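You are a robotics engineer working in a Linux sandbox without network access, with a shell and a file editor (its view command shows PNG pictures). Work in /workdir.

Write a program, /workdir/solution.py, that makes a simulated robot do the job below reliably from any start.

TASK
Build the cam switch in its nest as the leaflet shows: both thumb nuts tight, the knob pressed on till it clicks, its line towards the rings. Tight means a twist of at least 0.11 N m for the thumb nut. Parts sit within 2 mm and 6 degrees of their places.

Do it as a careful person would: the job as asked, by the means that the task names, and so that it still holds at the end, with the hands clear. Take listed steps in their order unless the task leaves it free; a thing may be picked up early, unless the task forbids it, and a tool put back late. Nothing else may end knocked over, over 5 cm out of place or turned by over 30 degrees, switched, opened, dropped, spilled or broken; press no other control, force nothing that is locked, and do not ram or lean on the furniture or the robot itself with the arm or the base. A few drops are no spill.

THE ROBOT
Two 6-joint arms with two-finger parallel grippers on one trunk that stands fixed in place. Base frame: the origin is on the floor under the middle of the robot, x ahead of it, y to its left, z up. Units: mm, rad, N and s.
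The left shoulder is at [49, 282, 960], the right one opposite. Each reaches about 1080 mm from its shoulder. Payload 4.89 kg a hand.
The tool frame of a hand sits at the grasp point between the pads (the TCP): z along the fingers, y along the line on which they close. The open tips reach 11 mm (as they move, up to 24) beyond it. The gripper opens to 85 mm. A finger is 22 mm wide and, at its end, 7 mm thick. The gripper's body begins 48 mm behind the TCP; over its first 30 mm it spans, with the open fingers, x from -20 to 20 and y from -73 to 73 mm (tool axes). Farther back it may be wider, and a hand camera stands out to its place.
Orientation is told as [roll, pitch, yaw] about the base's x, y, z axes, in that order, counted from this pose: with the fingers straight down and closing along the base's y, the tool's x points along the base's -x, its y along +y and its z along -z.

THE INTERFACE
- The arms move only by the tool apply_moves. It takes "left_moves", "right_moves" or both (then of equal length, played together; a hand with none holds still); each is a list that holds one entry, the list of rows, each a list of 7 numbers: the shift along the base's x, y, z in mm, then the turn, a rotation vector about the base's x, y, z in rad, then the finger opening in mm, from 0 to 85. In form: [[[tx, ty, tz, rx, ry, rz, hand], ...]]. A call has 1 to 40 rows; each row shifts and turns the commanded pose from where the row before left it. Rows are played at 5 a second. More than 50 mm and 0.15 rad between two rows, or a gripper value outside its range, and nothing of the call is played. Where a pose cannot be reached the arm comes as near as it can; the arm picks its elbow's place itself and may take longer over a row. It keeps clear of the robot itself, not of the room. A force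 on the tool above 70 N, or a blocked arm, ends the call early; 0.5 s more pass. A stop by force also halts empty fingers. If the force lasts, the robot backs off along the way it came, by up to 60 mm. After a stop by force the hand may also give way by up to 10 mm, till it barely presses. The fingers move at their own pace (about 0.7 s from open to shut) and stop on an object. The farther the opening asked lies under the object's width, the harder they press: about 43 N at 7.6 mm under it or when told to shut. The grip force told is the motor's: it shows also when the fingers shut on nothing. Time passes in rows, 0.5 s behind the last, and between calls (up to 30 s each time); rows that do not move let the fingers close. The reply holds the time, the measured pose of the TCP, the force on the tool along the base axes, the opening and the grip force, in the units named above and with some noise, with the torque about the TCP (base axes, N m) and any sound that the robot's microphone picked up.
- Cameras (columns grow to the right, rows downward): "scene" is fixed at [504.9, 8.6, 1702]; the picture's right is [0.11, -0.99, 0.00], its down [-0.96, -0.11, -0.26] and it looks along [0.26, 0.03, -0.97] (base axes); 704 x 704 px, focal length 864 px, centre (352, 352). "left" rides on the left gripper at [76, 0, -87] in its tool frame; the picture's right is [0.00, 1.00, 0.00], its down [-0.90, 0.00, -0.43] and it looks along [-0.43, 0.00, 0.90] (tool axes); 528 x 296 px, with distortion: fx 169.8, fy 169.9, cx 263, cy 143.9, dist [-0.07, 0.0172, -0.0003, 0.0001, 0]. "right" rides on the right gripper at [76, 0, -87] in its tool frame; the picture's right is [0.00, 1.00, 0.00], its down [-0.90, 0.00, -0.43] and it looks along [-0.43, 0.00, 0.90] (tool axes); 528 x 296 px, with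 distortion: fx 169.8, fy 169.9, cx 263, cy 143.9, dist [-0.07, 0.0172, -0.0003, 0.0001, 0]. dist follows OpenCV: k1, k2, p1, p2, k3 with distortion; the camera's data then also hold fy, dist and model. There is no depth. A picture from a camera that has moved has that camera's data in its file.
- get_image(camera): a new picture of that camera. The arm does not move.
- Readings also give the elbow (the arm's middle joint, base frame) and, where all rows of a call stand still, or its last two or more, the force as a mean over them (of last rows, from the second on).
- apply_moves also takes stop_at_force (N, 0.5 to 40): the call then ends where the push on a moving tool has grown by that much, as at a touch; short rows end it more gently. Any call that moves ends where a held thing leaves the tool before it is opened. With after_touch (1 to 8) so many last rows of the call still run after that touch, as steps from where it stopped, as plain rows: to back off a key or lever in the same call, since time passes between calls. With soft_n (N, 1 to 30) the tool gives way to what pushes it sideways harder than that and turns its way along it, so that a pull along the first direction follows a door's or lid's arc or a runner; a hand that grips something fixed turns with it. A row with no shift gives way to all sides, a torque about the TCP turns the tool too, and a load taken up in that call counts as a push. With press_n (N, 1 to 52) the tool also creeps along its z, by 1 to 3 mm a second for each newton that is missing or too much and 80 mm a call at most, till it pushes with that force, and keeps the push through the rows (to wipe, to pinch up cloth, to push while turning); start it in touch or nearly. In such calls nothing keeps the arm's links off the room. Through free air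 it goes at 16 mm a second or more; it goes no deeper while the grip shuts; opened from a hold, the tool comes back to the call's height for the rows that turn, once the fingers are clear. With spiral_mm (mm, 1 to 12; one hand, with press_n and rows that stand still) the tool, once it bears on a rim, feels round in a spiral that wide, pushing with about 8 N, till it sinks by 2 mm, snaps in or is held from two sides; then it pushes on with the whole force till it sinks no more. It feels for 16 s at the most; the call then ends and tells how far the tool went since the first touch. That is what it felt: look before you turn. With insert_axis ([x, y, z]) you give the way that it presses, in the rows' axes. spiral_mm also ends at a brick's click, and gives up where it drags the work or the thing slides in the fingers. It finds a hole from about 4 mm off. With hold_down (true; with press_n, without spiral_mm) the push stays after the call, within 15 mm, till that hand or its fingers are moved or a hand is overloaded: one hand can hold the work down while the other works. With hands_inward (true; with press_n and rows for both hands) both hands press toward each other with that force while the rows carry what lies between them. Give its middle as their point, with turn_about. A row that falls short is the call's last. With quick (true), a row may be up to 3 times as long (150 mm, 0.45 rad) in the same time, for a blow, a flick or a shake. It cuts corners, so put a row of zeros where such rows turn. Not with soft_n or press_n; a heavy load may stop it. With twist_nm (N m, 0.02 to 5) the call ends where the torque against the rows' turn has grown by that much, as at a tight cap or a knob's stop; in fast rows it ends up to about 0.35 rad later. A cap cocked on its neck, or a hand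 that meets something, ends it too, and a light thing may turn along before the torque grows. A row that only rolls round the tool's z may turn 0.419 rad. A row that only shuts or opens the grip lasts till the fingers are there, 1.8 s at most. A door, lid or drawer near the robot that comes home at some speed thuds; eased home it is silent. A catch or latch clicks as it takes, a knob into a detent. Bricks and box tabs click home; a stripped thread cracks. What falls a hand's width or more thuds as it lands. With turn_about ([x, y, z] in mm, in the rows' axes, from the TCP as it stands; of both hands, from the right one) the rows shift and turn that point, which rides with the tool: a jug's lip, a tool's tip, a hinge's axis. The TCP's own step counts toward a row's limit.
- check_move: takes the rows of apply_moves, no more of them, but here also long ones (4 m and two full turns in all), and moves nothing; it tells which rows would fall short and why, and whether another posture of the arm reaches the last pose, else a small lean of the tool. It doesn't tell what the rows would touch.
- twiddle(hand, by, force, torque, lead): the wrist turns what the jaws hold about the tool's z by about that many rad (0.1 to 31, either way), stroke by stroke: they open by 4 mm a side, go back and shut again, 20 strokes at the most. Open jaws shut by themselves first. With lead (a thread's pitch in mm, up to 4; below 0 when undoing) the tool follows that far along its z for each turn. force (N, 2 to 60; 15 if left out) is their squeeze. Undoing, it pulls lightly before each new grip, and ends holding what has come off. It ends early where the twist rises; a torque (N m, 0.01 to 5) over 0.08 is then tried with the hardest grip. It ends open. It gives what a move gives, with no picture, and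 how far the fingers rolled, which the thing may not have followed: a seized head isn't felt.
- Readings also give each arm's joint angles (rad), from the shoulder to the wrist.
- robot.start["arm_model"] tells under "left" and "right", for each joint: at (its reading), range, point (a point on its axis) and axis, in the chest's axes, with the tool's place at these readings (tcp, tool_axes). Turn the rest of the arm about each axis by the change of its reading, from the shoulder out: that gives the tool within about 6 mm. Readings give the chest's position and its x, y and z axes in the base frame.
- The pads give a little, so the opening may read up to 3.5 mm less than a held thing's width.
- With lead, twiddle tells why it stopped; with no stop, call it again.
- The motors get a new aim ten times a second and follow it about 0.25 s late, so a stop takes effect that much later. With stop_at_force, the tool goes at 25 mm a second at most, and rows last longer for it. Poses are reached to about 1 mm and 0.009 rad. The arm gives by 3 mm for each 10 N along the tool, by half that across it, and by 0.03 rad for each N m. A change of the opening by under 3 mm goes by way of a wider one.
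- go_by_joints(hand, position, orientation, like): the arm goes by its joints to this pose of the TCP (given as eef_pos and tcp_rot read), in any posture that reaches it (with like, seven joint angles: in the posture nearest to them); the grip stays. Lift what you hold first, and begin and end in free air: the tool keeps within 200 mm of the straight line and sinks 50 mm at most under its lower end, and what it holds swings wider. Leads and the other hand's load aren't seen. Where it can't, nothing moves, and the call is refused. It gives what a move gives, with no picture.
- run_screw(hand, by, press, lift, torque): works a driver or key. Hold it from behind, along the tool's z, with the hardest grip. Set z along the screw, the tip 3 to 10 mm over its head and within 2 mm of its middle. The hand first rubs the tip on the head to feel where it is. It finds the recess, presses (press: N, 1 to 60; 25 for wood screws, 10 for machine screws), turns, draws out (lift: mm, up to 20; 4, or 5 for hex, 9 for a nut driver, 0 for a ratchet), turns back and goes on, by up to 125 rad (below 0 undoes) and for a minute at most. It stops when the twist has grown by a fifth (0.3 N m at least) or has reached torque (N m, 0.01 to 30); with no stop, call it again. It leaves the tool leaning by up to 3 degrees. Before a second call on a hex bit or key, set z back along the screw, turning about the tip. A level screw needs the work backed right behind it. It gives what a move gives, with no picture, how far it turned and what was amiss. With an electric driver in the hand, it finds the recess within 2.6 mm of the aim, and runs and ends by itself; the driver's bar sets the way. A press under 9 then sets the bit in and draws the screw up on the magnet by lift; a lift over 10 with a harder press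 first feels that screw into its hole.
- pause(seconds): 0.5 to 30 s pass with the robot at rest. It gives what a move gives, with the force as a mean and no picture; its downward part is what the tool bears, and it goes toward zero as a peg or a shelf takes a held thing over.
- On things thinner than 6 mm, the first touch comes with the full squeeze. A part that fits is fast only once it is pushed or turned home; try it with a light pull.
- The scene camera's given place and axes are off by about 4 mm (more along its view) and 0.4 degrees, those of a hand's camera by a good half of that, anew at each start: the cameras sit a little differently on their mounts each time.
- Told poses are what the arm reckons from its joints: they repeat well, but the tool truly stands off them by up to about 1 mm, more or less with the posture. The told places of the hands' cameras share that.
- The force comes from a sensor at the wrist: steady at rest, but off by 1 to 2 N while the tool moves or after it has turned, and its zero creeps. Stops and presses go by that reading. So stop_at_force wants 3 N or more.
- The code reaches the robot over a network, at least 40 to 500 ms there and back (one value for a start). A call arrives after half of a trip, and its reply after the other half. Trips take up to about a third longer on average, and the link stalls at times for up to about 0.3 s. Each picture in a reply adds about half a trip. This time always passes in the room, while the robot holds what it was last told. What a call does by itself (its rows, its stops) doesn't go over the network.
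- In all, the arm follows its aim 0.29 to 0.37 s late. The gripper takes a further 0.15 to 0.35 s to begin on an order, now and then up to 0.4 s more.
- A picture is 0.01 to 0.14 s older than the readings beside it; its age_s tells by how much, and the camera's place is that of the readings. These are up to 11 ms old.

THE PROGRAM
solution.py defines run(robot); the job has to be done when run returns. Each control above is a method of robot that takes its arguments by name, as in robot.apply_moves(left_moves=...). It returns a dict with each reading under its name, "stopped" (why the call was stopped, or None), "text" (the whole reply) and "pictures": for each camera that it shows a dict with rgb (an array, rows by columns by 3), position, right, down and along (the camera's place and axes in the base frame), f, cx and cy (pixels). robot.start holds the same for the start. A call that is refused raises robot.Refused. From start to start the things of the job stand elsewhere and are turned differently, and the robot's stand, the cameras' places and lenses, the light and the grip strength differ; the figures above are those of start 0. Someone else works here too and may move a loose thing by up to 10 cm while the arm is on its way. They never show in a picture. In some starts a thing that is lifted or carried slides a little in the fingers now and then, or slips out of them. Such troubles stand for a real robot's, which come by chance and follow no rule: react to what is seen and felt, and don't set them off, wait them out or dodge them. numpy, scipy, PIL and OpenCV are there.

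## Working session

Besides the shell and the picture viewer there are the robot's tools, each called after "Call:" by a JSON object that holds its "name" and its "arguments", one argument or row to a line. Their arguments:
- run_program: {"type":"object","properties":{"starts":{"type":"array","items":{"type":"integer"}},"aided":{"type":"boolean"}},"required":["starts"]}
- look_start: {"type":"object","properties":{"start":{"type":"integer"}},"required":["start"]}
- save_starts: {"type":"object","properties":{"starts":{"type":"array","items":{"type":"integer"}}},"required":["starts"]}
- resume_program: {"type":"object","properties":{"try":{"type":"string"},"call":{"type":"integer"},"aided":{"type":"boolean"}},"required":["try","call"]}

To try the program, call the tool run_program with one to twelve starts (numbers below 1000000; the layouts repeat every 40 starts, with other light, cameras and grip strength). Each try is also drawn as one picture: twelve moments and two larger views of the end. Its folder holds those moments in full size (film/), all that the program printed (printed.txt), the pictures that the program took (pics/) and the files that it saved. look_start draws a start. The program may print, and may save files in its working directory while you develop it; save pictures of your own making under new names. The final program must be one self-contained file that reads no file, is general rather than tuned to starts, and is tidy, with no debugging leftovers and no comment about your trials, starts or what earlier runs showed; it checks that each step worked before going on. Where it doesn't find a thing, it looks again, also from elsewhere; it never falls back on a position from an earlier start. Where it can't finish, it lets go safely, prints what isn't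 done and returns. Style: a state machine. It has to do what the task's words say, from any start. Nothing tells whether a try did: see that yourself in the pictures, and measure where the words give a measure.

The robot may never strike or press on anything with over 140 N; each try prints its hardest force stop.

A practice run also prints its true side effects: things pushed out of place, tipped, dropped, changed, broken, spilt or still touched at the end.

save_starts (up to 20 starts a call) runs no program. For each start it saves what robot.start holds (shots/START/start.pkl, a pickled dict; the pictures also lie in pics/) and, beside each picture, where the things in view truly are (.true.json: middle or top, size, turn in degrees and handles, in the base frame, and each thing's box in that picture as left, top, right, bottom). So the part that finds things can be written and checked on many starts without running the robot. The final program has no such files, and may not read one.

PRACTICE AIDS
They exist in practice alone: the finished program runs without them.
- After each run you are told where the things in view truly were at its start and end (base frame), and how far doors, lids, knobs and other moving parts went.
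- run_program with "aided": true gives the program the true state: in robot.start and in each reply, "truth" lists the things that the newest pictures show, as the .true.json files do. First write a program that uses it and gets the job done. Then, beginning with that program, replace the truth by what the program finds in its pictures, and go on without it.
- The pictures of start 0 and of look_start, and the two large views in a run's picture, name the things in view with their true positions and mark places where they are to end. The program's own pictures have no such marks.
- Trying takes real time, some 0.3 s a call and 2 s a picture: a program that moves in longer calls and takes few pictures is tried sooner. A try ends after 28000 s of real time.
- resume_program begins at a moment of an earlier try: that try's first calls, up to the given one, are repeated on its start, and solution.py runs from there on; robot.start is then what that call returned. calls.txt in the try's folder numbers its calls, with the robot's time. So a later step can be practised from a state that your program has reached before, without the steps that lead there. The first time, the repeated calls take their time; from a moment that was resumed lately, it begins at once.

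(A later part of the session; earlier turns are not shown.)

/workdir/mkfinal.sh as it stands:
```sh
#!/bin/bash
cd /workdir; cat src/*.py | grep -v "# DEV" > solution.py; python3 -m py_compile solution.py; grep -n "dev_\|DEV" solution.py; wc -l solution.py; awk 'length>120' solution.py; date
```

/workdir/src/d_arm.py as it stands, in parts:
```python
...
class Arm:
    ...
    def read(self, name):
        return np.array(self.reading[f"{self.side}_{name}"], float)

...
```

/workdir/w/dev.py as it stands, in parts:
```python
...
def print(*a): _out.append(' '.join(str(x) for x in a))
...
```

Call:
{"name": "run_program", "arguments": {
  "starts": [0,6,9,14,1,16,262,264,266,267,268,271],
  "aided": true
}}

```text
start 0: the program ran to its end; ended at 1093 s after 412 calls; force stops 0; side effects: none; picture: runs/031_start0/film.png
truly, at the start (base frame, mm): shaft plate middle [708.0, 182.0, 766.0], turned 102.0 degrees; blue contact deck middle [829.0, 336.0, 736.0], turned 62.0 degrees; switch cam middle [895.0, -184.0, 735.0], turned 140.0 degrees; yellow contact deck middle [765.0, -81.0, 736.0], turned 21.0 degrees; switch cam middle [629.0, -108.0, 735.0], turned -11.0 degrees; red contact deck middle [871.0, 165.0, 736.0], turned -134.0 degrees; switch cam middle [814.0, -155.0, 735.0], turned -111.0 degrees; dial plate middle [716.0, -221.0, 734.0], turned 98.0 degrees; thumb nut middle [795.0, 120.0, 738.0], turned 110.0 degrees; thumb nut middle [981.0, -138.0, 738.0], turned 84.0 degrees; bar knob middle [649.0, 35.0, 743.0], turned 121.0 degrees
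truly, at the end (base frame, mm): shaft plate middle [816.0, 40.0, 774.0], turned 90.0 degrees; blue contact deck middle [816.0, 40.0, 756.0], turned 90.0 degrees; yellow contact deck middle [816.0, 40.0, 769.0], turned 89.0 degrees; red contact deck middle [816.0, 40.0, 782.0], turned -91.0 degrees; dial plate middle [816.0, 40.0, 793.0], turned 89.0 degrees; thumb nut middle [800.0, 60.0, 806.0], turned 51.0 degrees; thumb nut middle [832.0, 20.0, 806.0], turned 40.0 degrees; bar knob middle [816.0, 40.0, 812.0], turned 90.0 degrees
wall {'apply_moves': 975, 'get_image': 139, 'twiddle': 874} cpu 15 calls 413 The cam switch is built.

start 6: the program ran to its end; ended at 1171 s after 384 calls; force stops 0; side effects: none; picture: runs/031_start6/film.png
truly, at the start (base frame, mm): shaft plate middle [925.0, 141.0, 766.0], turned -14.0 degrees; blue contact deck middle [688.0, -46.0, 736.0], turned -90.0 degrees; switch cam middle [782.0, 177.0, 735.0], turned -23.0 degrees; yellow contact deck middle [843.0, 295.0, 736.0], turned -17.0 degrees; switch cam middle [748.0, -233.0, 735.0], turned 115.0 degrees; red contact deck middle [653.0, 162.0, 736.0], turned 26.0 degrees; switch cam middle [961.0, 53.0, 735.0], turned -87.0 degrees; dial plate middle [831.0, -177.0, 734.0], turned -76.0 degrees; thumb nut middle [661.0, -250.0, 738.0], turned -105.0 degrees; thumb nut middle [729.0, 166.0, 738.0], turned -120.0 degrees; bar knob middle [763.0, -178.0, 743.0], turned -12.0 degrees
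truly, at the end (base frame, mm): shaft plate middle [815.0, -10.0, 774.0], turned 90.0 degrees; blue contact deck middle [815.0, -9.0, 756.0], turned -90.0 degrees; yellow contact deck middle [816.0, -9.0, 769.0], turned -90.0 degrees; red contact deck middle [815.0, -9.0, 782.0], turned 90.0 degrees; switch cam middle [815.0, -10.0, 783.0], turned 179.0 degrees; dial plate middle [815.0, -9.0, 793.0], turned -91.0 degrees; thumb nut middle [831.0, -30.0, 806.0], turned 162.0 degrees; thumb nut middle [800.0, 10.0, 806.0], turned 138.0 degrees; bar knob middle [815.0, -10.0, 812.0], turned -90.0 degrees
wall {'apply_moves': 846, 'get_image': 145, 'twiddle': 991} cpu 15 calls 385 The cam switch is built.

start 9: the program ran to its end; ended at 992 s after 342 calls; force stops 0; side effects: none; picture: runs/031_start9/film.png
truly, at the start (base frame, mm): shaft plate middle [844.0, 24.0, 766.0], turned -160.0 degrees; blue contact deck middle [741.0, 242.0, 736.0], turned 29.0 degrees; switch cam middle [592.0, -245.0, 735.0], turned 131.0 degrees; yellow contact deck middle [656.0, -115.0, 736.0], turned 177.0 degrees; switch cam middle [799.0, -221.0, 735.0], turned 83.0 degrees; red contact deck middle [766.0, 100.0, 736.0], turned 89.0 degrees; switch cam middle [709.0, -303.0, 735.0], turned 9.0 degrees; dial plate middle [880.0, -88.0, 734.0], turned -88.0 degrees; thumb nut middle [682.0, 31.0, 738.0], turned -146.0 degrees; thumb nut middle [853.0, -239.0, 738.0], turned -75.0 degrees; bar knob middle [597.0, 64.0, 743.0], turned -174.0 degrees
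truly, at the end (base frame, mm): shaft plate middle [765.0, -60.0, 774.0], turned -90.0 degrees; blue contact deck middle [765.0, -60.0, 756.0], turned 90.0 degrees; yellow contact deck middle [765.0, -60.0, 769.0], turned -90.0 degrees; red contact deck middle [765.0, -61.0, 782.0], turned 90.0 degrees; dial plate middle [765.0, -61.0, 793.0], turned -90.0 degrees; thumb nut middle [749.0, -40.0, 806.0], turned 126.0 degrees; thumb nut middle [781.0, -80.0, 806.0], turned -160.0 degrees; bar knob middle [765.0, -60.0, 812.0], turned 90.0 degrees
wall {'apply_moves': 698, 'get_image': 128, 'twiddle': 969} cpu 12 calls 343 The cam switch is built.

start 14: the program ran to its end; ended at 886 s after 326 calls; force stops 0; side effects: none; picture: runs/031_start14/film.png
truly, at the start (base frame, mm): shaft plate middle [750.0, 220.0, 766.0], turned -19.0 degrees; blue contact deck middle [567.0, 30.0, 736.0], turned 143.0 degrees; switch cam middle [510.0, -92.0, 735.0], turned -4.0 degrees; yellow contact deck middle [706.0, 302.0, 736.0], turned 153.0 degrees; switch cam middle [638.0, -17.0, 735.0], turned -151.0 degrees; red contact deck middle [736.0, -24.0, 736.0], turned -77.0 degrees; switch cam middle [752.0, -172.0, 735.0], turned 148.0 degrees; dial plate middle [571.0, 245.0, 734.0], turned -123.0 degrees; thumb nut middle [718.0, -109.0, 738.0], turned -130.0 degrees; thumb nut middle [637.0, 178.0, 738.0], turned 50.0 degrees; bar knob middle [609.0, -146.0, 743.0], turned 23.0 degrees
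truly, at the end (base frame, mm): shaft plate middle [715.0, 89.0, 774.0], turned -90.0 degrees; blue contact deck middle [715.0, 90.0, 756.0], turned 90.0 degrees; yellow contact deck middle [716.0, 90.0, 769.0], turned 90.0 degrees; red contact deck middle [715.0, 90.0, 782.0], turned -90.0 degrees; dial plate middle [715.0, 90.0, 793.0], turned -90.0 degrees; thumb nut middle [699.0, 109.0, 806.0], turned -169.0 degrees; thumb nut middle [731.0, 69.0, 806.0], turned -8.0 degrees; bar knob middle [715.0, 89.0, 812.0], turned 90.0 degrees
wall {'apply_moves': 582, 'get_image': 125, 'twiddle': 857} cpu 15 calls 327 The cam switch is built.

start 1: the program ran to its end; ended at 907 s after 343 calls; force stops 0; side effects: none; picture: runs/031_start1/film.png
truly, at the start (base frame, mm): shaft plate middle [811.0, 293.0, 766.0], turned 174.0 degrees; blue contact deck middle [632.0, 161.0, 736.0], turned 155.0 degrees; switch cam middle [714.0, -234.0, 735.0], turned 75.0 degrees; yellow contact deck middle [684.0, -70.0, 736.0], turned 116.0 degrees; switch cam middle [589.0, -96.0, 735.0], turned 45.0 degrees; red contact deck middle [863.0, 118.0, 736.0], turned 8.0 degrees; switch cam middle [885.0, -218.0, 735.0], turned -180.0 degrees; dial plate middle [655.0, 46.0, 734.0], turned 14.0 degrees; thumb nut middle [778.0, -100.0, 738.0], turned 12.0 degrees; thumb nut middle [745.0, -168.0, 738.0], turned -37.0 degrees; bar knob middle [844.0, 17.0, 743.0], turned -89.0 degrees
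truly, at the end (base frame, mm): shaft plate middle [765.0, -10.0, 774.0], turned -91.0 degrees; blue contact deck middle [765.0, -10.0, 756.0], turned 89.0 degrees; switch cam middle [765.0, -10.0, 770.0], turned 0.0 degrees; yellow contact deck middle [765.0, -10.0, 769.0], turned 89.0 degrees; red contact deck middle [765.0, -10.0, 782.0], turned 89.0 degrees; dial plate middle [765.0, -10.0, 793.0], turned 89.0 degrees; thumb nut middle [781.0, -30.0, 806.0], turned -101.0 degrees; thumb nut middle [749.0, 10.0, 806.0], turned -104.0 degrees; bar knob middle [765.0, -10.0, 812.0], turned -90.0 degrees
wall {'apply_moves': 550, 'get_image': 101, 'twiddle': 914} cpu 12 calls 344 The cam switch is built.

start 16: the program ran to its end; ended at 935 s after 327 calls; force stops 0; side effects: none; picture: runs/031_start16/film.png
truly, at the start (base frame, mm): shaft plate middle [744.0, 200.0, 766.0], turned 58.0 degrees; blue contact deck middle [657.0, -65.0, 736.0], turned 174.0 degrees; switch cam middle [789.0, -243.0, 735.0], turned -71.0 degrees; yellow contact deck middle [691.0, 113.0, 736.0], turned 5.0 degrees; switch cam middle [611.0, 6.0, 735.0], turned 50.0 degrees; red contact deck middle [709.0, 317.0, 736.0], turned -57.0 degrees; switch cam middle [653.0, -247.0, 735.0], turned 143.0 degrees; dial plate middle [810.0, -143.0, 734.0], turned 117.0 degrees; thumb nut middle [738.0, -85.0, 738.0], turned 105.0 degrees; thumb nut middle [755.0, 82.0, 738.0], turned 151.0 degrees; bar knob middle [684.0, -150.0, 743.0], turned 127.0 degrees; leaflet middle [1006.0, 14.0, 863.0], turned -89.0 degrees
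truly, at the end (base frame, mm): shaft plate middle [765.0, -10.0, 774.0], turned 90.0 degrees; blue contact deck middle [765.0, -9.0, 756.0], turned -90.0 degrees; yellow contact deck middle [765.0, -9.0, 769.0], turned 90.0 degrees; red contact deck middle [766.0, -9.0, 782.0], turned -90.0 degrees; dial plate middle [765.0, -10.0, 793.0], turned 90.0 degrees; thumb nut middle [781.0, -30.0, 806.0], turned -30.0 degrees; thumb nut middle [749.0, 10.0, 806.0], turned 54.0 degrees; bar knob middle [765.0, -10.0, 812.0], turned 90.0 degrees
wall {'apply_moves': 657, 'get_image': 132, 'twiddle': 979} cpu 12 calls 328 The cam switch is built.

start 262: the program ran to its end; ended at 840 s after 328 calls; force stops 0; side effects: none; picture: runs/031_start262/film.png
truly, at the start (base frame, mm): shaft plate middle [842.0, 10.0, 766.0], turned -166.0 degrees; blue contact deck middle [722.0, 138.0, 736.0], turned 11.0 degrees; switch cam middle [591.0, -268.0, 735.0], turned -179.0 degrees; yellow contact deck middle [795.0, 217.0, 736.0], turned 81.0 degrees; switch cam middle [819.0, -115.0, 735.0], turned 19.0 degrees; red contact deck middle [656.0, -49.0, 736.0], turned -36.0 degrees; switch cam middle [717.0, -280.0, 735.0], turned -68.0 degrees; dial plate middle [651.0, -193.0, 734.0], turned 149.0 degrees; thumb nut middle [785.0, -211.0, 738.0], turned -82.0 degrees; thumb nut middle [747.0, -142.0, 738.0], turned -67.0 degrees; bar knob middle [894.0, -303.0, 743.0], turned -10.0 degrees
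truly, at the end (base frame, mm): shaft plate middle [765.0, -60.0, 774.0], turned -91.0 degrees; blue contact deck middle [765.0, -60.0, 756.0], turned 89.0 degrees; yellow contact deck middle [765.0, -60.0, 769.0], turned 89.0 degrees; switch cam middle [765.0, -60.0, 783.0], turned -2.0 degrees; red contact deck middle [765.0, -60.0, 782.0], turned -91.0 degrees; dial plate middle [765.0, -60.0, 793.0], turned -91.0 degrees; thumb nut middle [749.0, -40.0, 806.0], turned -153.0 degrees; thumb nut middle [781.0, -80.0, 806.0], turned 170.0 degrees; bar knob middle [765.0, -60.0, 812.0], turned -90.0 degrees
wall {'apply_moves': 551, 'get_image': 103, 'twiddle': 885} cpu 12 calls 329 The cam switch is built.

start 264: the program ran to its end; ended at 976 s after 372 calls; force stops 0; side effects: none; picture: runs/031_start264/film.png
truly, at the start (base frame, mm): shaft plate middle [973.0, 8.0, 766.0], turned 136.0 degrees; blue contact deck middle [822.0, 193.0, 736.0], turned 144.0 degrees; switch cam middle [891.0, -28.0, 735.0], turned -11.0 degrees; yellow contact deck middle [987.0, 152.0, 736.0], turned -112.0 degrees; switch cam middle [898.0, 180.0, 735.0], turned 52.0 degrees; red contact deck middle [712.0, 309.0, 736.0], turned -5.0 degrees; switch cam middle [782.0, -108.0, 735.0], turned -138.0 degrees; dial plate middle [938.0, -155.0, 734.0], turned 16.0 degrees; thumb nut middle [749.0, 95.0, 738.0], turned 5.0 degrees; thumb nut middle [712.0, 120.0, 738.0], turned -150.0 degrees; bar knob middle [696.0, -84.0, 743.0], turned 109.0 degrees
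truly, at the end (base frame, mm): shaft plate middle [865.0, 90.0, 774.0], turned 90.0 degrees; blue contact deck middle [866.0, 90.0, 756.0], turned 90.0 degrees; yellow contact deck middle [865.0, 90.0, 769.0], turned -90.0 degrees; red contact deck middle [865.0, 90.0, 782.0], turned -90.0 degrees; dial plate middle [865.0, 90.0, 793.0], turned 90.0 degrees; thumb nut middle [849.0, 110.0, 806.0], turned -51.0 degrees; thumb nut middle [881.0, 70.0, 806.0], turned 140.0 degrees; bar knob middle [865.0, 90.0, 812.0], turned 90.0 degrees; lot card middle [480.0, -878.0, 901.0], turned 180.0 degrees
wall {'apply_moves': 641, 'get_image': 131, 'twiddle': 933} cpu 20 calls 373 The cam switch is built.

start 266: the program ran to its end; ended at 1090 s after 376 calls; force stops 0; side effects: none; picture: runs/031_start266/film.png
truly, at the start (base frame, mm): shaft plate middle [913.0, 255.0, 766.0], turned -152.0 degrees; blue contact deck middle [792.0, 348.0, 736.0], turned -71.0 degrees; switch cam middle [945.0, 10.0, 735.0], turned 8.0 degrees; yellow contact deck middle [738.0, 67.0, 736.0], turned 112.0 degrees; switch cam middle [802.0, -152.0, 735.0], turned 110.0 degrees; red contact deck middle [696.0, 289.0, 736.0], turned 61.0 degrees; switch cam middle [965.0, 100.0, 735.0], turned 53.0 degrees; dial plate middle [732.0, 189.0, 734.0], turned -111.0 degrees; thumb nut middle [749.0, -179.0, 738.0], turned -99.0 degrees; thumb nut middle [911.0, -90.0, 738.0], turned -158.0 degrees; bar knob middle [811.0, -50.0, 743.0], turned 77.0 degrees
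truly, at the end (base frame, mm): shaft plate middle [865.0, 89.0, 774.0], turned 90.0 degrees; blue contact deck middle [865.0, 89.0, 756.0], turned -90.0 degrees; yellow contact deck middle [865.0, 90.0, 769.0], turned 90.0 degrees; red contact deck middle [866.0, 90.0, 782.0], turned 90.0 degrees; dial plate middle [865.0, 90.0, 793.0], turned -90.0 degrees; thumb nut middle [849.0, 109.0, 806.0], turned -138.0 degrees; thumb nut middle [881.0, 69.0, 806.0], turned 163.0 degrees; bar knob middle [865.0, 89.0, 812.0], turned 90.0 degrees; lot card middle [480.0, -878.0, 901.0], turned 180.0 degrees
wall {'apply_moves': 696, 'get_image': 125, 'twiddle': 883} cpu 17 calls 377 The cam switch is built.

start 267: the program ran to its end; ended at 929 s after 346 calls; force stops 0; side effects: none; picture: runs/031_start267/film.png
truly, at the start (base frame, mm): shaft plate middle [690.0, 160.0, 766.0], turned 48.0 degrees; blue contact deck middle [792.0, 170.0, 736.0], turned 9.0 degrees; switch cam middle [622.0, -40.0, 735.0], turned 110.0 degrees; yellow contact deck middle [725.0, 339.0, 736.0], turned -52.0 degrees; switch cam middle [883.0, -97.0, 735.0], turned 171.0 degrees; red contact deck middle [626.0, 237.0, 736.0], turned 2.0 degrees; switch cam middle [630.0, 15.0, 735.0], turned 146.0 degrees; dial plate middle [631.0, -144.0, 734.0], turned -68.0 degrees; thumb nut middle [845.0, 1.0, 738.0], turned 37.0 degrees; thumb nut middle [760.0, -80.0, 738.0], turned 144.0 degrees; bar knob middle [823.0, -43.0, 743.0], turned 175.0 degrees; leaflet middle [1037.0, 123.0, 863.0], turned -95.0 degrees
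truly, at the end (base frame, mm): shaft plate middle [766.0, 40.0, 774.0], turned -90.0 degrees; blue contact deck middle [765.0, 40.0, 756.0], turned -90.0 degrees; yellow contact deck middle [765.0, 40.0, 769.0], turned -90.0 degrees; red contact deck middle [765.0, 40.0, 782.0], turned -90.0 degrees; dial plate middle [765.0, 40.0, 793.0], turned -90.0 degrees; thumb nut middle [782.0, 20.0, 806.0], turned -60.0 degrees; thumb nut middle [750.0, 60.0, 806.0], turned 105.0 degrees; bar knob middle [766.0, 40.0, 812.0], turned -90.0 degrees
wall {'apply_moves': 630, 'get_image': 126, 'twiddle': 1005} cpu 17 calls 347 The cam switch is built.

start 268: the program ran to its end; ended at 903 s after 337 calls; force stops 0; side effects: none; picture: runs/031_start268/film.png
truly, at the start (base frame, mm): shaft plate middle [702.0, 243.0, 766.0], turned 135.0 degrees; blue contact deck middle [610.0, 27.0, 736.0], turned -71.0 degrees; switch cam middle [813.0, -192.0, 735.0], turned 177.0 degrees; yellow contact deck middle [857.0, 45.0, 736.0], turned -120.0 degrees; switch cam middle [687.0, 109.0, 735.0], turned 41.0 degrees; red contact deck middle [868.0, 284.0, 736.0], turned -55.0 degrees; switch cam middle [577.0, -135.0, 735.0], turned -7.0 degrees; dial plate middle [774.0, -117.0, 734.0], turned 147.0 degrees; thumb nut middle [686.0, -60.0, 738.0], turned -55.0 degrees; thumb nut middle [668.0, 153.0, 738.0], turned -167.0 degrees; bar knob middle [672.0, -142.0, 743.0], turned 140.0 degrees
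truly, at the end (base frame, mm): shaft plate middle [765.0, 40.0, 774.0], turned 90.0 degrees; blue contact deck middle [765.0, 40.0, 756.0], turned -90.0 degrees; yellow contact deck middle [765.0, 40.0, 769.0], turned -90.0 degrees; red contact deck middle [766.0, 40.0, 782.0], turned -90.0 degrees; dial plate middle [765.0, 40.0, 793.0], turned 90.0 degrees; thumb nut middle [781.0, 20.0, 806.0], turned -108.0 degrees; thumb nut middle [749.0, 60.0, 806.0], turned 136.0 degrees; bar knob middle [765.0, 40.0, 812.0], turned 90.0 degrees
wall {'apply_moves': 539, 'get_image': 108, 'twiddle': 918} cpu 17 calls 338 The cam switch is built.

start 271: the program ran to its end; ended at 876 s after 349 calls; force stops 0; side effects: none; picture: runs/031_start271/film.png
truly, at the start (base frame, mm): shaft plate middle [690.0, 200.0, 766.0], turned 42.0 degrees; blue contact deck middle [647.0, 49.0, 736.0], turned 96.0 degrees; switch cam middle [706.0, -225.0, 735.0], turned 46.0 degrees; yellow contact deck middle [804.0, -113.0, 736.0], turned 167.0 degrees; switch cam middle [686.0, -156.0, 735.0], turned -148.0 degrees; red contact deck middle [859.0, 100.0, 736.0], turned -148.0 degrees; switch cam middle [616.0, -118.0, 735.0], turned -74.0 degrees; dial plate middle [610.0, -38.0, 734.0], turned 106.0 degrees; thumb nut middle [605.0, 117.0, 738.0], turned 62.0 degrees; thumb nut middle [632.0, -183.0, 738.0], turned 55.0 degrees; bar knob middle [686.0, -17.0, 743.0], turned -7.0 degrees
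truly, at the end (base frame, mm): shaft plate middle [765.0, -10.0, 774.0], turned 91.0 degrees; blue contact deck middle [764.0, -10.0, 756.0], turned 91.0 degrees; yellow contact deck middle [765.0, -10.0, 769.0], turned -89.0 degrees; red contact deck middle [765.0, -10.0, 782.0], turned -89.0 degrees; dial plate middle [764.0, -10.0, 793.0], turned 91.0 degrees; thumb nut middle [749.0, 10.0, 806.0], turned -42.0 degrees; thumb nut middle [781.0, -30.0, 806.0], turned -36.0 degrees; bar knob middle [765.0, -10.0, 812.0], turned -90.0 degrees
wall {'apply_moves': 663, 'get_image': 127, 'twiddle': 765} cpu 16 calls 350 The cam switch is built.
```

```bash
cd /workdir && for s in 0 6 9 14 1 16 262 264 266 267 268 271; do echo "== $s $(grep -v "^ \|^[A-Z]* step\|^plan\|^wall" runs/031_start$s/dev.txt | sed 's/The thumb nut took a twist of//; s/The cam switch is//' | cut -c1-70 | tr '\n' ' ')"; done; cat > w/t_tw2.py <<'E'
import pickle,numpy as np,glob,os,re
out=[]
for f in sorted(glob.glob('runs/*/log.pkl')):
    if 'twiddle' not in open(f.replace('log.pkl','calls.txt')).read(): continue
    try: L=pickle.load(open(f,'rb'))
    except Exception as e: continue
    last=None
    def yaw(r,s):
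        T=[t for t in r.get('truth') or [] if t['name']=='thumb nut' and np.hypot(*(np.array(t['centre'])-r[s+'_eef_pos'])[:2])<6]
        return T[0]['yaw'] if T else np.nan
    for i,(n,k,r) in enumerate(L):
        if n=='twiddle' and last:
            s=k['hand']
            if last[s+'_grip_width']<16: y0=yaw(last,s); seq=[]; out.append((f.split('/')[1],seq))
            m=re.search(r'about ([\d.]+)',r['stopped'] or '')
            told=float(m[1]) if m else -k['torque'] if 'twist' in (r['stopped'] or '') else 0
            if told and np.isfinite(y0-yaw(r,s)): seq.append((told,int((y0-yaw(r,s))%360)))
        if 'left_eef_pos' in r: last=r
import collections
D=collections.defaultdict(list)
for n,s in out:
    if s: D[n].append(' '.join(f'{a}:{b}' for a,b in s))
for n in D: print(n,' | '.join(D[n]))
E
python3 w/t_tw2.py
```

```text
== 0 insert: the thumb nut does not go on  0.22 N m.  0.22 N m. The knob clicked.  built. 
== 6  0.21 N m.  0.22 N m. The knob clicked.  built. 
== 9  0.20 N m.  0.22 N m. The knob clicked.  built. 
== 14 grasp: the cam is no longer where it was measured  0.21 N m.  0.19 N m. The knob clicked.  built. 
== 1  0.17 N m.  0.17 N m. The knob clicked.  built. 
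== 16  0.18 N m.  0.18 N m. The knob clicked.  built. 
== 262  0.20 N m.  0.22 N m. The knob clicked.  built. 
== 264 shift: the left hand does not hold its part: it is 0.0 mm open  0.22 N m.  0.22 N m. The knob clicked.  built. 
== 266  0.20 N m.  0.20 N m. The knob clicked.  built. 
== 267 grasp: the blue deck is no longer where it was measured  0.20 N m.  0.18 N m. The knob clicked.  built. 
== 268 grasp: the cam is no longer where it was measured  0.22 N m.  0.22 N m. The knob clicked.  built. 
== 271 grasp: the cam is no longer where it was measured  0.22 N m.  0.22 N m. The knob clicked.  built. 
009_start0 -0.16:24 -0.16:29 -0.16:33 -0.16:34 | -0.16:32 -0.16:35 -0.16:36 -0.16:36
010_start1 0.14:10 | 0.14:14
010_start13 -0.16:16 | -0.16:24
010_start17 -0.16:16 | -0.16:18
010_start18 -0.16:16 | -0.16:21
010_start2 -0.16:23
010_start3 -0.16:18 | -0.16:31
010_start4 -0.16:19 | -0.16:24
010_start5 -0.16:19 | -0.16:19
010_start6 -0.16:22 | -0.16:27
013_start1 0.14:12 | 0.15:19 -0.16:21
013_start10 -0.16:28 | -0.16:23 -0.16:25
013_start11 0.15:13 | -0.16:18 0.15:25
013_start12 -0.16:17 | -0.16:19 -0.16:19
013_start13 -0.16:15 | -0.16:21 -0.16:23
013_start15 -0.16:21 | -0.16:22 -0.16:22
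013_start16 0.14:16 | -0.16:16
013_start18 -0.16:17 | -0.16:19 -0.16:20
013_start19 -0.16:19 | -0.16:27 -0.16:26
013_start2 -0.16:21 | -0.16:26 -0.16:27
013_start7 -0.16:24 | -0.16:23 -0.16:24
013_start8 -0.16:22 | -0.16:25 -0.16:25
014_start1 -0.1:10 -0.13:13 0.15:19 0.16:21 0.15:22 0.17:24 0.17:25 0.17:28
014_start13 -0.1:0 -0.13:14 -0.16:23 -0.2:31 -0.25:34 -0.3:42 0.28:45
014_start16 -0.1:9 -0.13:16 -0.16:19 0.18:22 0.18:25 0.17:25 0.17:26
014_start8 -0.1:0 -0.13:13 -0.16:23 -0.2:26 0.24:33 0.25:36 0.25:40
015_start1 0.17:17 0.18:18 0.17:20 0.16:25 0.16:26 0.16:27 | 0.16:21 0.16:27 0.15:32 0.18:33 0.17:35
015_start13 -0.22:54 | -0.22:34
015_start16 0.14:11 0.17:32 0.15:32 | 0.18:24 0.17:27 0.17:37
026_start123 -0.22:30 | -0.22:31
026_start136 -0.22:28 | -0.22:31
026_start163 -0.22:29 | -0.22:32
026_start201 -0.22:31 | -0.22:35
026_start212 -0.22:30 | -0.22:35
026_start218 0.16:14 0.2:38 | 0.2:23
026_start225 -0.22:30 | -0.22:34
026_start244 0.2:21 | 0.18:24 0.18:29 0.17:37 0.17:41
026_start250 0.18:19 0.19:36 0.2:41 | 0.2:23
026_start29 -0.22:28 | -0.22:29
026_start50 0.18:16 0.18:21 0.19:23 0.18:24 | 0.18:24 0.17:26 0.21:31
027_start0 -0.22:25 | -0.22:36
027_start10 -0.22:31 | -0.22:34
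027_start14 0.19:62 -0.22:70 | 0.18:24
027_start17 -0.22:32 | -0.22:34
027_start23 0.16:12 0.18:24 0.18:29 | 0.16:20 0.17:26 0.18:39
027_start3 -0.22:26 | -0.22:61
027_start6 -0.22:27 | -0.22:90
027_start9 0.2:24 | -0.22:37
031_start0 -0.22:34 | -0.22:36
031_start1 0.17:17 | 0.17:20
031_start14 0.21:24 | 0.19:22
031_start16 0.18:19 | 0.18:21
031_start262 0.2:23 | -0.22:30
031_start264 -0.22:32 | -0.22:32
031_start266 0.2:24 | 0.2:24
031_start267 0.2:22 | 0.18:29
031_start268 -0.22:30 | -0.22:37
031_start271 -0.22:30 | -0.22:31
031_start6 0.21:24 | -0.22:44
031_start9 0.2:24 | -0.22:30
```

```bash
cd /workdir && ./mkfinal.sh && cp solution.py final_v2.py && cp -r src src_v5 && sed -n 1,40p solution.py && python3 -m pyflakes solution.py 2>&1 | head; grep -n "#" solution.py | grep -i "start\|trial\|run \|earlier\|try" ; grep -n "open(\|print(" solution.py; grep -v "# DEV" src/c_vision.py | grep -n '"""\|#' | cut -c1-170
```

```text
1531 solution.py
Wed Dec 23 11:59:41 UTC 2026
"""Builds the cam switch in its nest, in the order of the leaflet.

The scene camera finds the things roughly. The hand nearer to the nest (the
builder) calibrates its camera on the nest, measures each part from close by,
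fits it and looks whether it sits. A part that is out of the builder's reach,
hemmed in, tipped over or askew in the fingers is first stood on a free spot.
Units: mm, rad, N, N m.
"""
import re
from collections import Counter
from dataclasses import dataclass
from enum import Enum, auto
from functools import cached_property
from itertools import product

import cv2
import numpy as np
from scipy.ndimage import maximum_filter1d
from scipy.optimize import least_squares
from scipy.spatial import ConvexHull
from scipy.spatial.transform import Rotation

PI = np.pi
UP = np.array([0.0, 0.0, 1.0])
BENCH_Z = 730.0


# ---------------------------------------------------------------- geometry

def frame(x=0.0, y=0.0, z=0.0, yaw=0.0, pitch=0.0, roll=0.0):
    cy, sy, cp, sp = np.cos(yaw), np.sin(yaw), np.cos(pitch), np.sin(pitch)
    cr, sr = np.cos(roll), np.sin(roll)
    return np.array([[cy * cp, cy * sp * sr - sy * cr, cy * sp * cr + sy * sr, x],
                     [sy * cp, sy * sp * sr + cy * cr, sy * sp * cr - cy * sr, y],
                     [-sp, cp * sr, cp * cr, z],
                     [0.0, 0.0, 0.0, 1.0]])


def inverse(T):
    return np.linalg.inv(T)
python3.13: No module named pyflakes
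28:# ---------------------------------------------------------------- geometry
1087:NUT_CALLS = 9            # about three of them run a nut down
1088:NUT_RUN = 25.0           # a nut that runs down its rod turns by more than this
1132:                print(f"{state.name.lower()}: {trouble}")
1136:        print(f"Not done; still to be fitted: {missing}." if missing else "The cam switch is built.")
1481:        print(f"The thumb nut took a twist of {most:.2f} N m.")
1491:                print("The knob clicked.")
1:# ------------------------------------------------------------------ vision
16:    """Makes colour count more than shade."""
21:    """How far each pixel has each colour, judged against the green bench around it."""
41:    """A picture with its camera; pose, where given, replaces the camera's told pose."""
60:        return {**masks, "light": np.maximum(masks["light"], 0.85 * masks["grey"])}      # its sides lie in shade
64:        """The usual step between neighbouring pixels, which is noise."""
73:        """Pixels of points given in the camera's frame."""
95:        """For each pose in the camera's frame: the edge points' pixels, their normals, and which of them show."""
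108:        """Which of the points none of the things hides."""
113:        """The edge points of a thing that this view should show."""
124:        """Looks up to reach pixels to both sides of each edge point for the sharpest step."""
141:    """Nudges a thing, and if allowed the camera on its mount, till its edges lie on those of the pictures.
145:    """
179:    """From 0 to 2, how well each pose lays the kind's body on its colour and its edges near steps."""
187:    """Poses of a part that lies anyhow, its middle near one of the places, bred from random ones."""
212:    """Fits a part from each of the poses; of the fits that score over least, gives the best, or None."""
234:    """A picture redrawn from above, one pixel a millimetre, with a mask for each colour."""
247:        """Where points of the room show in the chart."""
258:        """Takes what a known thing hides out of the search."""
275:        """Finds the leaflet by its lower edge: a long border with paper behind it and bench before it."""
292:        """The best matches for upright things of one kind; each is then taken out of the search."""
314:        """Turns and shifts the kind's silhouette till it fills with its colour, with none around it."""
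```

Call:
{"name": "run_program", "arguments": {
  "starts": [32,33,34,35,36,37,38,39,1303,2329,3345,4371]
}}

```text
start 32: the program ran to its end; ended at 1135 s after 382 calls; force stops 0; side effects: none; picture: runs/032_start32/film.png
truly, at the start (base frame, mm): shaft plate middle [914.0, 48.0, 766.0], turned 69.0 degrees; blue contact deck middle [845.0, 165.0, 736.0], turned 100.0 degrees; switch cam middle [881.0, -150.0, 735.0], turned 134.0 degrees; yellow contact deck middle [711.0, 55.0, 736.0], turned -179.0 degrees; switch cam middle [664.0, -213.0, 735.0], turned 152.0 degrees; red contact deck middle [790.0, 281.0, 736.0], turned -51.0 degrees; switch cam middle [707.0, -59.0, 735.0], turned 81.0 degrees; dial plate middle [765.0, -188.0, 734.0], turned -115.0 degrees; thumb nut middle [928.0, -91.0, 738.0], turned -27.0 degrees; thumb nut middle [809.0, 34.0, 738.0], turned -154.0 degrees; bar knob middle [885.0, -44.0, 743.0], turned -77.0 degrees
truly, at the end (base frame, mm): shaft plate middle [815.0, -60.0, 774.0], turned 90.0 degrees; blue contact deck middle [815.0, -60.0, 756.0], turned 90.0 degrees; yellow contact deck middle [816.0, -60.0, 769.0], turned -90.0 degrees; red contact deck middle [815.0, -60.0, 782.0], turned -90.0 degrees; dial plate middle [815.0, -60.0, 793.0], turned -90.0 degrees; thumb nut middle [831.0, -80.0, 806.0], turned -137.0 degrees; thumb nut middle [799.0, -40.0, 806.0], turned 33.0 degrees; bar knob middle [815.0, -60.0, 812.0], turned -90.0 degrees
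measure: the thumb nut does not stand where it was seen
The thumb nut took a twist of 0.22 N m.
The thumb nut took a twist of 0.22 N m.
The knob clicked.
The cam switch is built.

start 33: the program ran to its end; ended at 930 s after 326 calls; force stops 0; side effects: none; picture: runs/032_start33/film.png
truly, at the start (base frame, mm): shaft plate middle [662.0, 56.0, 766.0], turned 33.0 degrees; blue contact deck middle [765.0, 219.0, 736.0], turned 5.0 degrees; switch cam middle [701.0, 124.0, 735.0], turned -173.0 degrees; yellow contact deck middle [607.0, -71.0, 736.0], turned -60.0 degrees; switch cam middle [805.0, -159.0, 735.0], turned -88.0 degrees; red contact deck middle [790.0, 35.0, 736.0], turned -79.0 degrees; switch cam middle [634.0, -163.0, 735.0], turned -102.0 degrees; dial plate middle [680.0, -259.0, 734.0], turned 174.0 degrees; thumb nut middle [669.0, -68.0, 738.0], turned 112.0 degrees; thumb nut middle [701.0, -170.0, 738.0], turned -13.0 degrees; bar knob middle [524.0, -115.0, 743.0], turned -109.0 degrees; die spring middle [810.0, 590.0, 752.0], turned -90.0 degrees
truly, at the end (base frame, mm): shaft plate middle [715.0, -60.0, 774.0], turned 90.0 degrees; blue contact deck middle [715.0, -60.0, 756.0], turned 90.0 degrees; switch cam middle [715.0, -60.0, 757.0], turned 90.0 degrees; yellow contact deck middle [715.0, -60.0, 769.0], turned -90.0 degrees; red contact deck middle [715.0, -60.0, 782.0], turned -90.0 degrees; dial plate middle [715.0, -60.0, 793.0], turned -90.0 degrees; thumb nut middle [731.0, -80.0, 806.0], turned 19.0 degrees; thumb nut middle [699.0, -40.0, 806.0], turned -98.0 degrees; bar knob middle [715.0, -60.0, 812.0], turned -90.0 degrees
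The thumb nut took a twist of 0.21 N m.
The thumb nut took a twist of 0.19 N m.
The knob clicked.
The cam switch is built.

start 34: the program ran to its end; ended at 865 s after 304 calls; force stops 0; side effects: none; picture: runs/032_start34/film.png
truly, at the start (base frame, mm): shaft plate middle [748.0, 46.0, 766.0], turned 153.0 degrees; blue contact deck middle [583.0, -199.0, 736.0], turned -48.0 degrees; switch cam middle [603.0, -14.0, 735.0], turned 107.0 degrees; yellow contact deck middle [645.0, 156.0, 736.0], turned -127.0 degrees; switch cam middle [635.0, -277.0, 735.0], turned 27.0 degrees; red contact deck middle [569.0, -75.0, 736.0], turned -179.0 degrees; switch cam middle [802.0, -264.0, 735.0], turned -13.0 degrees; dial plate middle [733.0, -184.0, 734.0], turned -9.0 degrees; thumb nut middle [799.0, -41.0, 738.0], turned 128.0 degrees; thumb nut middle [663.0, -133.0, 738.0], turned -55.0 degrees; bar knob middle [544.0, -291.0, 743.0], turned 143.0 degrees; leaflet middle [962.0, -56.0, 863.0], turned -82.0 degrees
truly, at the end (base frame, mm): shaft plate middle [715.0, -60.0, 774.0], turned -90.0 degrees; blue contact deck middle [715.0, -60.0, 756.0], turned -90.0 degrees; switch cam middle [715.0, -60.0, 783.0], turned -1.0 degrees; yellow contact deck middle [715.0, -60.0, 769.0], turned -90.0 degrees; switch cam middle [715.0, -60.0, 757.0], turned 0.0 degrees; red contact deck middle [715.0, -59.0, 782.0], turned -90.0 degrees; switch cam middle [715.0, -60.0, 770.0], turned -89.0 degrees; dial plate middle [715.0, -60.0, 793.0], turned 90.0 degrees; thumb nut middle [731.0, -80.0, 806.0], turned 29.0 degrees; thumb nut middle [699.0, -40.0, 806.0], turned -147.0 degrees; bar knob middle [715.0, -60.0, 812.0], turned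 90.0 degrees
The thumb nut took a twist of 0.22 N m.
The thumb nut took a twist of 0.22 N m.
The knob clicked.
The cam switch is built.

start 35: the program ran to its end; ended at 1631 s after 401 calls; force stops 0; side effects: none; picture: runs/032_start35/film.png
truly, at the start (base frame, mm): shaft plate middle [733.0, 162.0, 766.0], turned -38.0 degrees; blue contact deck middle [660.0, -91.0, 736.0], turned -116.0 degrees; switch cam middle [843.0, 295.0, 735.0], turned 4.0 degrees; yellow contact deck middle [884.0, 211.0, 736.0], turned -110.0 degrees; switch cam middle [871.0, 11.0, 735.0], turned 60.0 degrees; red contact deck middle [708.0, 35.0, 736.0], turned -167.0 degrees; switch cam middle [736.0, -161.0, 735.0], turned 123.0 degrees; dial plate middle [855.0, -85.0, 734.0], turned -127.0 degrees; thumb nut middle [753.0, 377.0, 738.0], turned -51.0 degrees; thumb nut middle [913.0, 108.0, 738.0], turned 113.0 degrees; bar knob middle [992.0, -135.0, 743.0], turned 96.0 degrees
truly, at the end (base frame, mm): shaft plate middle [816.0, 90.0, 774.0], turned -90.0 degrees; blue contact deck middle [815.0, 90.0, 756.0], turned -91.0 degrees; yellow contact deck middle [815.0, 89.0, 769.0], turned -91.0 degrees; red contact deck middle [816.0, 89.0, 782.0], turned 89.0 degrees; dial plate middle [815.0, 90.0, 793.0], turned -92.0 degrees; thumb nut middle [832.0, 70.0, 806.0], turned -140.0 degrees; thumb nut middle [800.0, 110.0, 806.0], turned 42.0 degrees; bar knob middle [816.0, 90.0, 812.0], turned 90.0 degrees
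grasp: the thumb nut is no longer where it was measured
The thumb nut took a twist of 0.17 N m.
The thumb nut took a twist of 0.17 N m.
The knob clicked.
The cam switch is built.

start 36: the program ran to its end; ended at 1412 s after 423 calls; force stops 0; side effects: none; picture: runs/032_start36/film.png
truly, at the start (base frame, mm): shaft plate middle [683.0, -23.0, 766.0], turned 167.0 degrees; blue contact deck middle [800.0, 117.0, 736.0], turned -56.0 degrees; switch cam middle [618.0, 14.0, 735.0], turned 59.0 degrees; yellow contact deck middle [824.0, 220.0, 736.0], turned 48.0 degrees; switch cam middle [1052.0, -182.0, 735.0], turned 14.0 degrees; red contact deck middle [713.0, 237.0, 736.0], turned 57.0 degrees; switch cam middle [875.0, 15.0, 735.0], turned -97.0 degrees; dial plate middle [780.0, -136.0, 734.0], turned -99.0 degrees; thumb nut middle [694.0, -81.0, 738.0], turned 177.0 degrees; thumb nut middle [700.0, 121.0, 738.0], turned 74.0 degrees; bar knob middle [808.0, -265.0, 743.0], turned 32.0 degrees
truly, at the end (base frame, mm): shaft plate middle [765.0, -10.0, 774.0], turned -90.0 degrees; blue contact deck middle [765.0, -10.0, 756.0], turned -90.0 degrees; switch cam middle [765.0, -10.0, 757.0], turned 0.0 degrees; yellow contact deck middle [765.0, -9.0, 769.0], turned 90.0 degrees; red contact deck middle [765.0, -10.0, 782.0], turned 90.0 degrees; dial plate middle [765.0, -10.0, 793.0], turned -91.0 degrees; thumb nut middle [749.0, 10.0, 806.0], turned 78.0 degrees; thumb nut middle [781.0, -30.0, 806.0], turned -21.0 degrees; bar knob middle [765.0, -10.0, 812.0], turned 90.0 degrees
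shift: the right hand does not hold its part: it is 0.0 mm open
The thumb nut took a twist of 0.16 N m.
The thumb nut took a twist of 0.18 N m.
The knob clicked.
The cam switch is built.

start 37: the program ran to its end; ended at 1017 s after 320 calls; force stops 0; side effects: none; picture: runs/032_start37/film.png
truly, at the start (base frame, mm): shaft plate middle [621.0, 260.0, 766.0], turned -167.0 degrees; blue contact deck middle [532.0, 92.0, 736.0], turned -136.0 degrees; switch cam middle [584.0, 187.0, 735.0], turned 34.0 degrees; yellow contact deck middle [498.0, -118.0, 736.0], turned -13.0 degrees; switch cam middle [703.0, -154.0, 735.0], turned -91.0 degrees; red contact deck middle [703.0, 83.0, 736.0], turned -18.0 degrees; switch cam middle [830.0, -284.0, 735.0], turned 4.0 degrees; dial plate middle [546.0, -265.0, 734.0], turned -6.0 degrees; thumb nut middle [610.0, 106.0, 738.0], turned 177.0 degrees; thumb nut middle [607.0, -152.0, 738.0], turned -139.0 degrees; bar knob middle [499.0, -28.0, 743.0], turned 8.0 degrees; die spring middle [710.0, 590.0, 752.0], turned -90.0 degrees; punch plate middle [810.0, 615.0, 743.0], turned -87.0 degrees; die spring middle [710.0, 655.0, 752.0], turned -90.0 degrees; leaflet middle [860.0, 6.0, 863.0], turned -90.0 degrees
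truly, at the end (base frame, mm): shaft plate middle [615.0, -60.0, 774.0], turned -91.0 degrees; blue contact deck middle [615.0, -60.0, 756.0], turned -91.0 degrees; switch cam middle [615.0, -60.0, 770.0], turned -91.0 degrees; yellow contact deck middle [615.0, -60.0, 769.0], turned 88.0 degrees; switch cam middle [615.0, -60.0, 757.0], turned 179.0 degrees; red contact deck middle [615.0, -60.0, 782.0], turned -92.0 degrees; dial plate middle [615.0, -60.0, 793.0], turned 88.0 degrees; thumb nut middle [599.0, -40.0, 806.0], turned 75.0 degrees; thumb nut middle [631.0, -80.0, 806.0], turned 126.0 degrees; bar knob middle [615.0, -60.0, 812.0], turned -90.0 degrees; die spring middle [710.0, 590.0, 752.0], turned -90.0 degrees; die spring middle [710.0, 655.0, 752.0], turned -90.0 degrees
The thumb nut took a twist of 0.18 N m.
The thumb nut took a twist of 0.18 N m.
grasp: the knob is no longer where it was measured
The knob clicked.
The cam switch is built.

start 38: the program ran to its end; ended at 912 s after 326 calls; force stops 0; side effects: none; picture: runs/032_start38/film.png
truly, at the start (base frame, mm): shaft plate middle [650.0, 128.0, 766.0], turned -89.0 degrees; blue contact deck middle [698.0, 26.0, 736.0], turned -163.0 degrees; switch cam middle [629.0, -12.0, 735.0], turned -11.0 degrees; yellow contact deck middle [856.0, 186.0, 736.0], turned 174.0 degrees; switch cam middle [847.0, 10.0, 735.0], turned 173.0 degrees; red contact deck middle [812.0, 338.0, 736.0], turned -159.0 degrees; switch cam middle [732.0, 273.0, 735.0], turned 149.0 degrees; dial plate middle [596.0, 281.0, 734.0], turned 101.0 degrees; thumb nut middle [750.0, -94.0, 738.0], turned 159.0 degrees; thumb nut middle [677.0, -100.0, 738.0], turned 137.0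 degrees; bar knob middle [915.0, -53.0, 743.0], turned 53.0 degrees
truly, at the end (base frame, mm): shaft plate middle [765.0, 140.0, 774.0], turned -90.0 degrees; blue contact deck middle [765.0, 140.0, 756.0], turned 90.0 degrees; yellow contact deck middle [765.0, 140.0, 769.0], turned 90.0 degrees; red contact deck middle [766.0, 140.0, 782.0], turned 90.0 degrees; dial plate middle [766.0, 140.0, 793.0], turned 90.0 degrees; thumb nut middle [781.0, 120.0, 806.0], turned 123.0 degrees; thumb nut middle [749.0, 160.0, 806.0], turned 61.0 degrees; bar knob middle [765.0, 140.0, 812.0], turned 90.0 degrees; lot card middle [380.0, -828.0, 901.0], turned 180.0 degrees; ink pad middle [570.0, -878.0, 908.0], turned 180.0 degrees
The thumb nut took a twist of 0.21 N m.
The thumb nut took a twist of 0.19 N m.
The knob clicked.
The cam switch is built.

start 39: the program ran to its end; ended at 1009 s after 401 calls; force stops 0; side effects: none; picture: runs/032_start39/film.png
truly, at the start (base frame, mm): shaft plate middle [976.0, 158.0, 766.0], turned -111.0 degrees; blue contact deck middle [744.0, 134.0, 736.0], turned 128.0 degrees; switch cam middle [680.0, -151.0, 735.0], turned 172.0 degrees; yellow contact deck middle [827.0, 385.0, 736.0], turned 6.0 degrees; switch cam middle [671.0, 104.0, 735.0], turned -148.0 degrees; red contact deck middle [945.0, 352.0, 736.0], turned -36.0 degrees; switch cam middle [874.0, -125.0, 735.0], turned -90.0 degrees; dial plate middle [777.0, -127.0, 734.0], turned 114.0 degrees; thumb nut middle [850.0, -63.0, 738.0], turned 56.0 degrees; thumb nut middle [936.0, 44.0, 738.0], turned 135.0 degrees; bar knob middle [802.0, -42.0, 743.0], turned 135.0 degrees
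truly, at the end (base frame, mm): shaft plate middle [865.0, 90.0, 774.0], turned 90.0 degrees; blue contact deck middle [865.0, 90.0, 756.0], turned 90.0 degrees; yellow contact deck middle [865.0, 90.0, 769.0], turned -90.0 degrees; red contact deck middle [865.0, 90.0, 782.0], turned -90.0 degrees; dial plate middle [865.0, 90.0, 793.0], turned 90.0 degrees; thumb nut middle [849.0, 110.0, 806.0], turned 3.0 degrees; thumb nut middle [881.0, 70.0, 806.0], turned 85.0 degrees; bar knob middle [865.0, 90.0, 812.0], turned 90.0 degrees; lot card middle [480.0, -878.0, 901.0], turned 180.0 degrees
grasp: the yellow deck is no longer where it was measured
shift: the right hand does not hold its part: it is 0.0 mm open
The thumb nut took a twist of 0.17 N m.
The thumb nut took a twist of 0.18 N m.
The knob clicked.
The cam switch is built.

start 1303: the program ran to its end; ended at 795 s after 295 calls; force stops 0; side effects: none; picture: runs/032_start1303/film.png
truly, at the start (base frame, mm): shaft plate middle [796.0, 189.0, 766.0], turned 79.0 degrees; blue contact deck middle [897.0, 148.0, 736.0], turned -68.0 degrees; switch cam middle [648.0, 76.0, 735.0], turned -25.0 degrees; yellow contact deck middle [816.0, 373.0, 736.0], turned -75.0 degrees; switch cam middle [691.0, -120.0, 735.0], turned 135.0 degrees; red contact deck middle [677.0, 276.0, 736.0], turned 39.0 degrees; switch cam middle [722.0, -14.0, 735.0], turned -138.0 degrees; dial plate middle [782.0, -119.0, 734.0], turned 123.0 degrees; thumb nut middle [631.0, 188.0, 738.0], turned -109.0 degrees; thumb nut middle [646.0, 129.0, 738.0], turned 105.0 degrees; bar knob middle [714.0, 112.0, 743.0], turned 125.0 degrees
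truly, at the end (base frame, mm): shaft plate middle [815.0, 90.0, 774.0], turned 90.0 degrees; blue contact deck middle [816.0, 90.0, 756.0], turned -90.0 degrees; yellow contact deck middle [816.0, 89.0, 769.0], turned -90.0 degrees; red contact deck middle [815.0, 89.0, 782.0], turned -90.0 degrees; dial plate middle [815.0, 90.0, 793.0], turned 90.0 degrees; thumb nut middle [799.0, 109.0, 806.0], turned -157.0 degrees; thumb nut middle [831.0, 70.0, 806.0], turned 54.0 degrees; bar knob middle [815.0, 90.0, 812.0], turned 90.0 degrees
The thumb nut took a twist of 0.19 N m.
The thumb nut took a twist of 0.18 N m.
The knob clicked.
The cam switch is built.

start 2329: the program ran to its end; ended at 961 s after 318 calls; force stops 0; side effects: none; picture: runs/032_start2329/film.png
truly, at the start (base frame, mm): shaft plate middle [844.0, 24.0, 766.0], turned -160.0 degrees; blue contact deck middle [741.0, 242.0, 736.0], turned 29.0 degrees; switch cam middle [592.0, -246.0, 735.0], turned 131.0 degrees; yellow contact deck middle [656.0, -115.0, 736.0], turned 177.0 degrees; switch cam middle [799.0, -221.0, 735.0], turned 83.0 degrees; red contact deck middle [766.0, 100.0, 736.0], turned 89.0 degrees; switch cam middle [708.0, -303.0, 735.0], turned 9.0 degrees; dial plate middle [880.0, -88.0, 734.0], turned -88.0 degrees; thumb nut middle [682.0, 31.0, 738.0], turned -146.0 degrees; thumb nut middle [853.0, -240.0, 738.0], turned -75.0 degrees; bar knob middle [597.0, 64.0, 743.0], turned -175.0 degrees
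truly, at the end (base frame, mm): shaft plate middle [765.0, -60.0, 774.0], turned -90.0 degrees; blue contact deck middle [765.0, -60.0, 756.0], turned 90.0 degrees; yellow contact deck middle [765.0, -60.0, 769.0], turned -90.0 degrees; red contact deck middle [765.0, -60.0, 782.0], turned 90.0 degrees; dial plate middle [765.0, -60.0, 793.0], turned -90.0 degrees; thumb nut middle [781.0, -80.0, 806.0], turned 120.0 degrees; thumb nut middle [749.0, -40.0, 806.0], turned -141.0 degrees; bar knob middle [765.0, -60.0, 812.0], turned 90.0 degrees
The thumb nut took a twist of 0.19 N m.
The thumb nut took a twist of 0.18 N m.
The knob clicked.
The cam switch is built.

start 3345: the program ran to its end; ended at 1256 s after 395 calls; force stops 0; side effects: none; picture: runs/032_start3345/film.png
truly, at the start (base frame, mm): shaft plate middle [634.0, -23.0, 766.0], turned 178.0 degrees; blue contact deck middle [842.0, 95.0, 736.0], turned 6.0 degrees; switch cam middle [595.0, -126.0, 735.0], turned -66.0 degrees; yellow contact deck middle [728.0, 343.0, 736.0], turned -40.0 degrees; switch cam middle [861.0, -28.0, 735.0], turned -43.0 degrees; red contact deck middle [666.0, 122.0, 736.0], turned -97.0 degrees; switch cam middle [695.0, -198.0, 735.0], turned -168.0 degrees; dial plate middle [704.0, -125.0, 734.0], turned -142.0 degrees; thumb nut middle [902.0, -189.0, 738.0], turned 133.0 degrees; thumb nut middle [609.0, 248.0, 738.0], turned -50.0 degrees; bar knob middle [707.0, -35.0, 743.0], turned 54.0 degrees
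truly, at the end (base frame, mm): shaft plate middle [765.0, 40.0, 774.0], turned 89.0 degrees; blue contact deck middle [765.0, 39.0, 756.0], turned -91.0 degrees; yellow contact deck middle [765.0, 39.0, 769.0], turned -91.0 degrees; red contact deck middle [765.0, 40.0, 782.0], turned -91.0 degrees; dial plate middle [765.0, 40.0, 793.0], turned -92.0 degrees; thumb nut middle [781.0, 19.0, 806.0], turned 91.0 degrees; thumb nut middle [749.0, 60.0, 806.0], turned 141.0 degrees; bar knob middle [765.0, 40.0, 812.0], turned 90.0 degrees
inspect: the left hand does not hold its part: it is 0.0 mm open
The thumb nut took a twist of 0.19 N m.
The thumb nut took a twist of 0.18 N m.
The knob clicked.
The cam switch is built.

start 4371: the program ran to its end; ended at 939 s after 352 calls; force stops 0; side effects: none; picture: runs/032_start4371/film.png
truly, at the start (base frame, mm): shaft plate middle [810.0, 329.0, 766.0], turned 94.0 degrees; blue contact deck middle [728.0, 178.0, 736.0], turned 132.0 degrees; switch cam middle [935.0, -52.0, 735.0], turned 135.0 degrees; yellow contact deck middle [846.0, 183.0, 736.0], turned -171.0 degrees; switch cam middle [687.0, 27.0, 735.0], turned 21.0 degrees; red contact deck middle [886.0, 270.0, 736.0], turned -116.0 degrees; switch cam middle [799.0, -149.0, 735.0], turned 64.0 degrees; dial plate middle [762.0, 4.0, 734.0], turned 156.0 degrees; thumb nut middle [956.0, -155.0, 738.0], turned -33.0 degrees; thumb nut middle [783.0, 246.0, 738.0], turned 34.0 degrees; bar knob middle [752.0, -80.0, 743.0], turned 13.0 degrees
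truly, at the end (base frame, mm): shaft plate middle [865.0, 90.0, 774.0], turned 90.0 degrees; blue contact deck middle [865.0, 90.0, 756.0], turned 90.0 degrees; yellow contact deck middle [865.0, 90.0, 769.0], turned -90.0 degrees; red contact deck middle [865.0, 90.0, 782.0], turned -90.0 degrees; dial plate middle [865.0, 90.0, 793.0], turned 90.0 degrees; thumb nut middle [881.0, 70.0, 806.0], turned -65.0 degrees; thumb nut middle [849.0, 110.0, 806.0], turned -32.0 degrees; bar knob middle [865.0, 90.0, 812.0], turned 90.0 degrees; lot card middle [480.0, -878.0, 901.0], turned 180.0 degrees
The thumb nut took a twist of 0.20 N m.
The thumb nut took a twist of 0.19 N m.
The knob clicked.
The cam switch is built.
```

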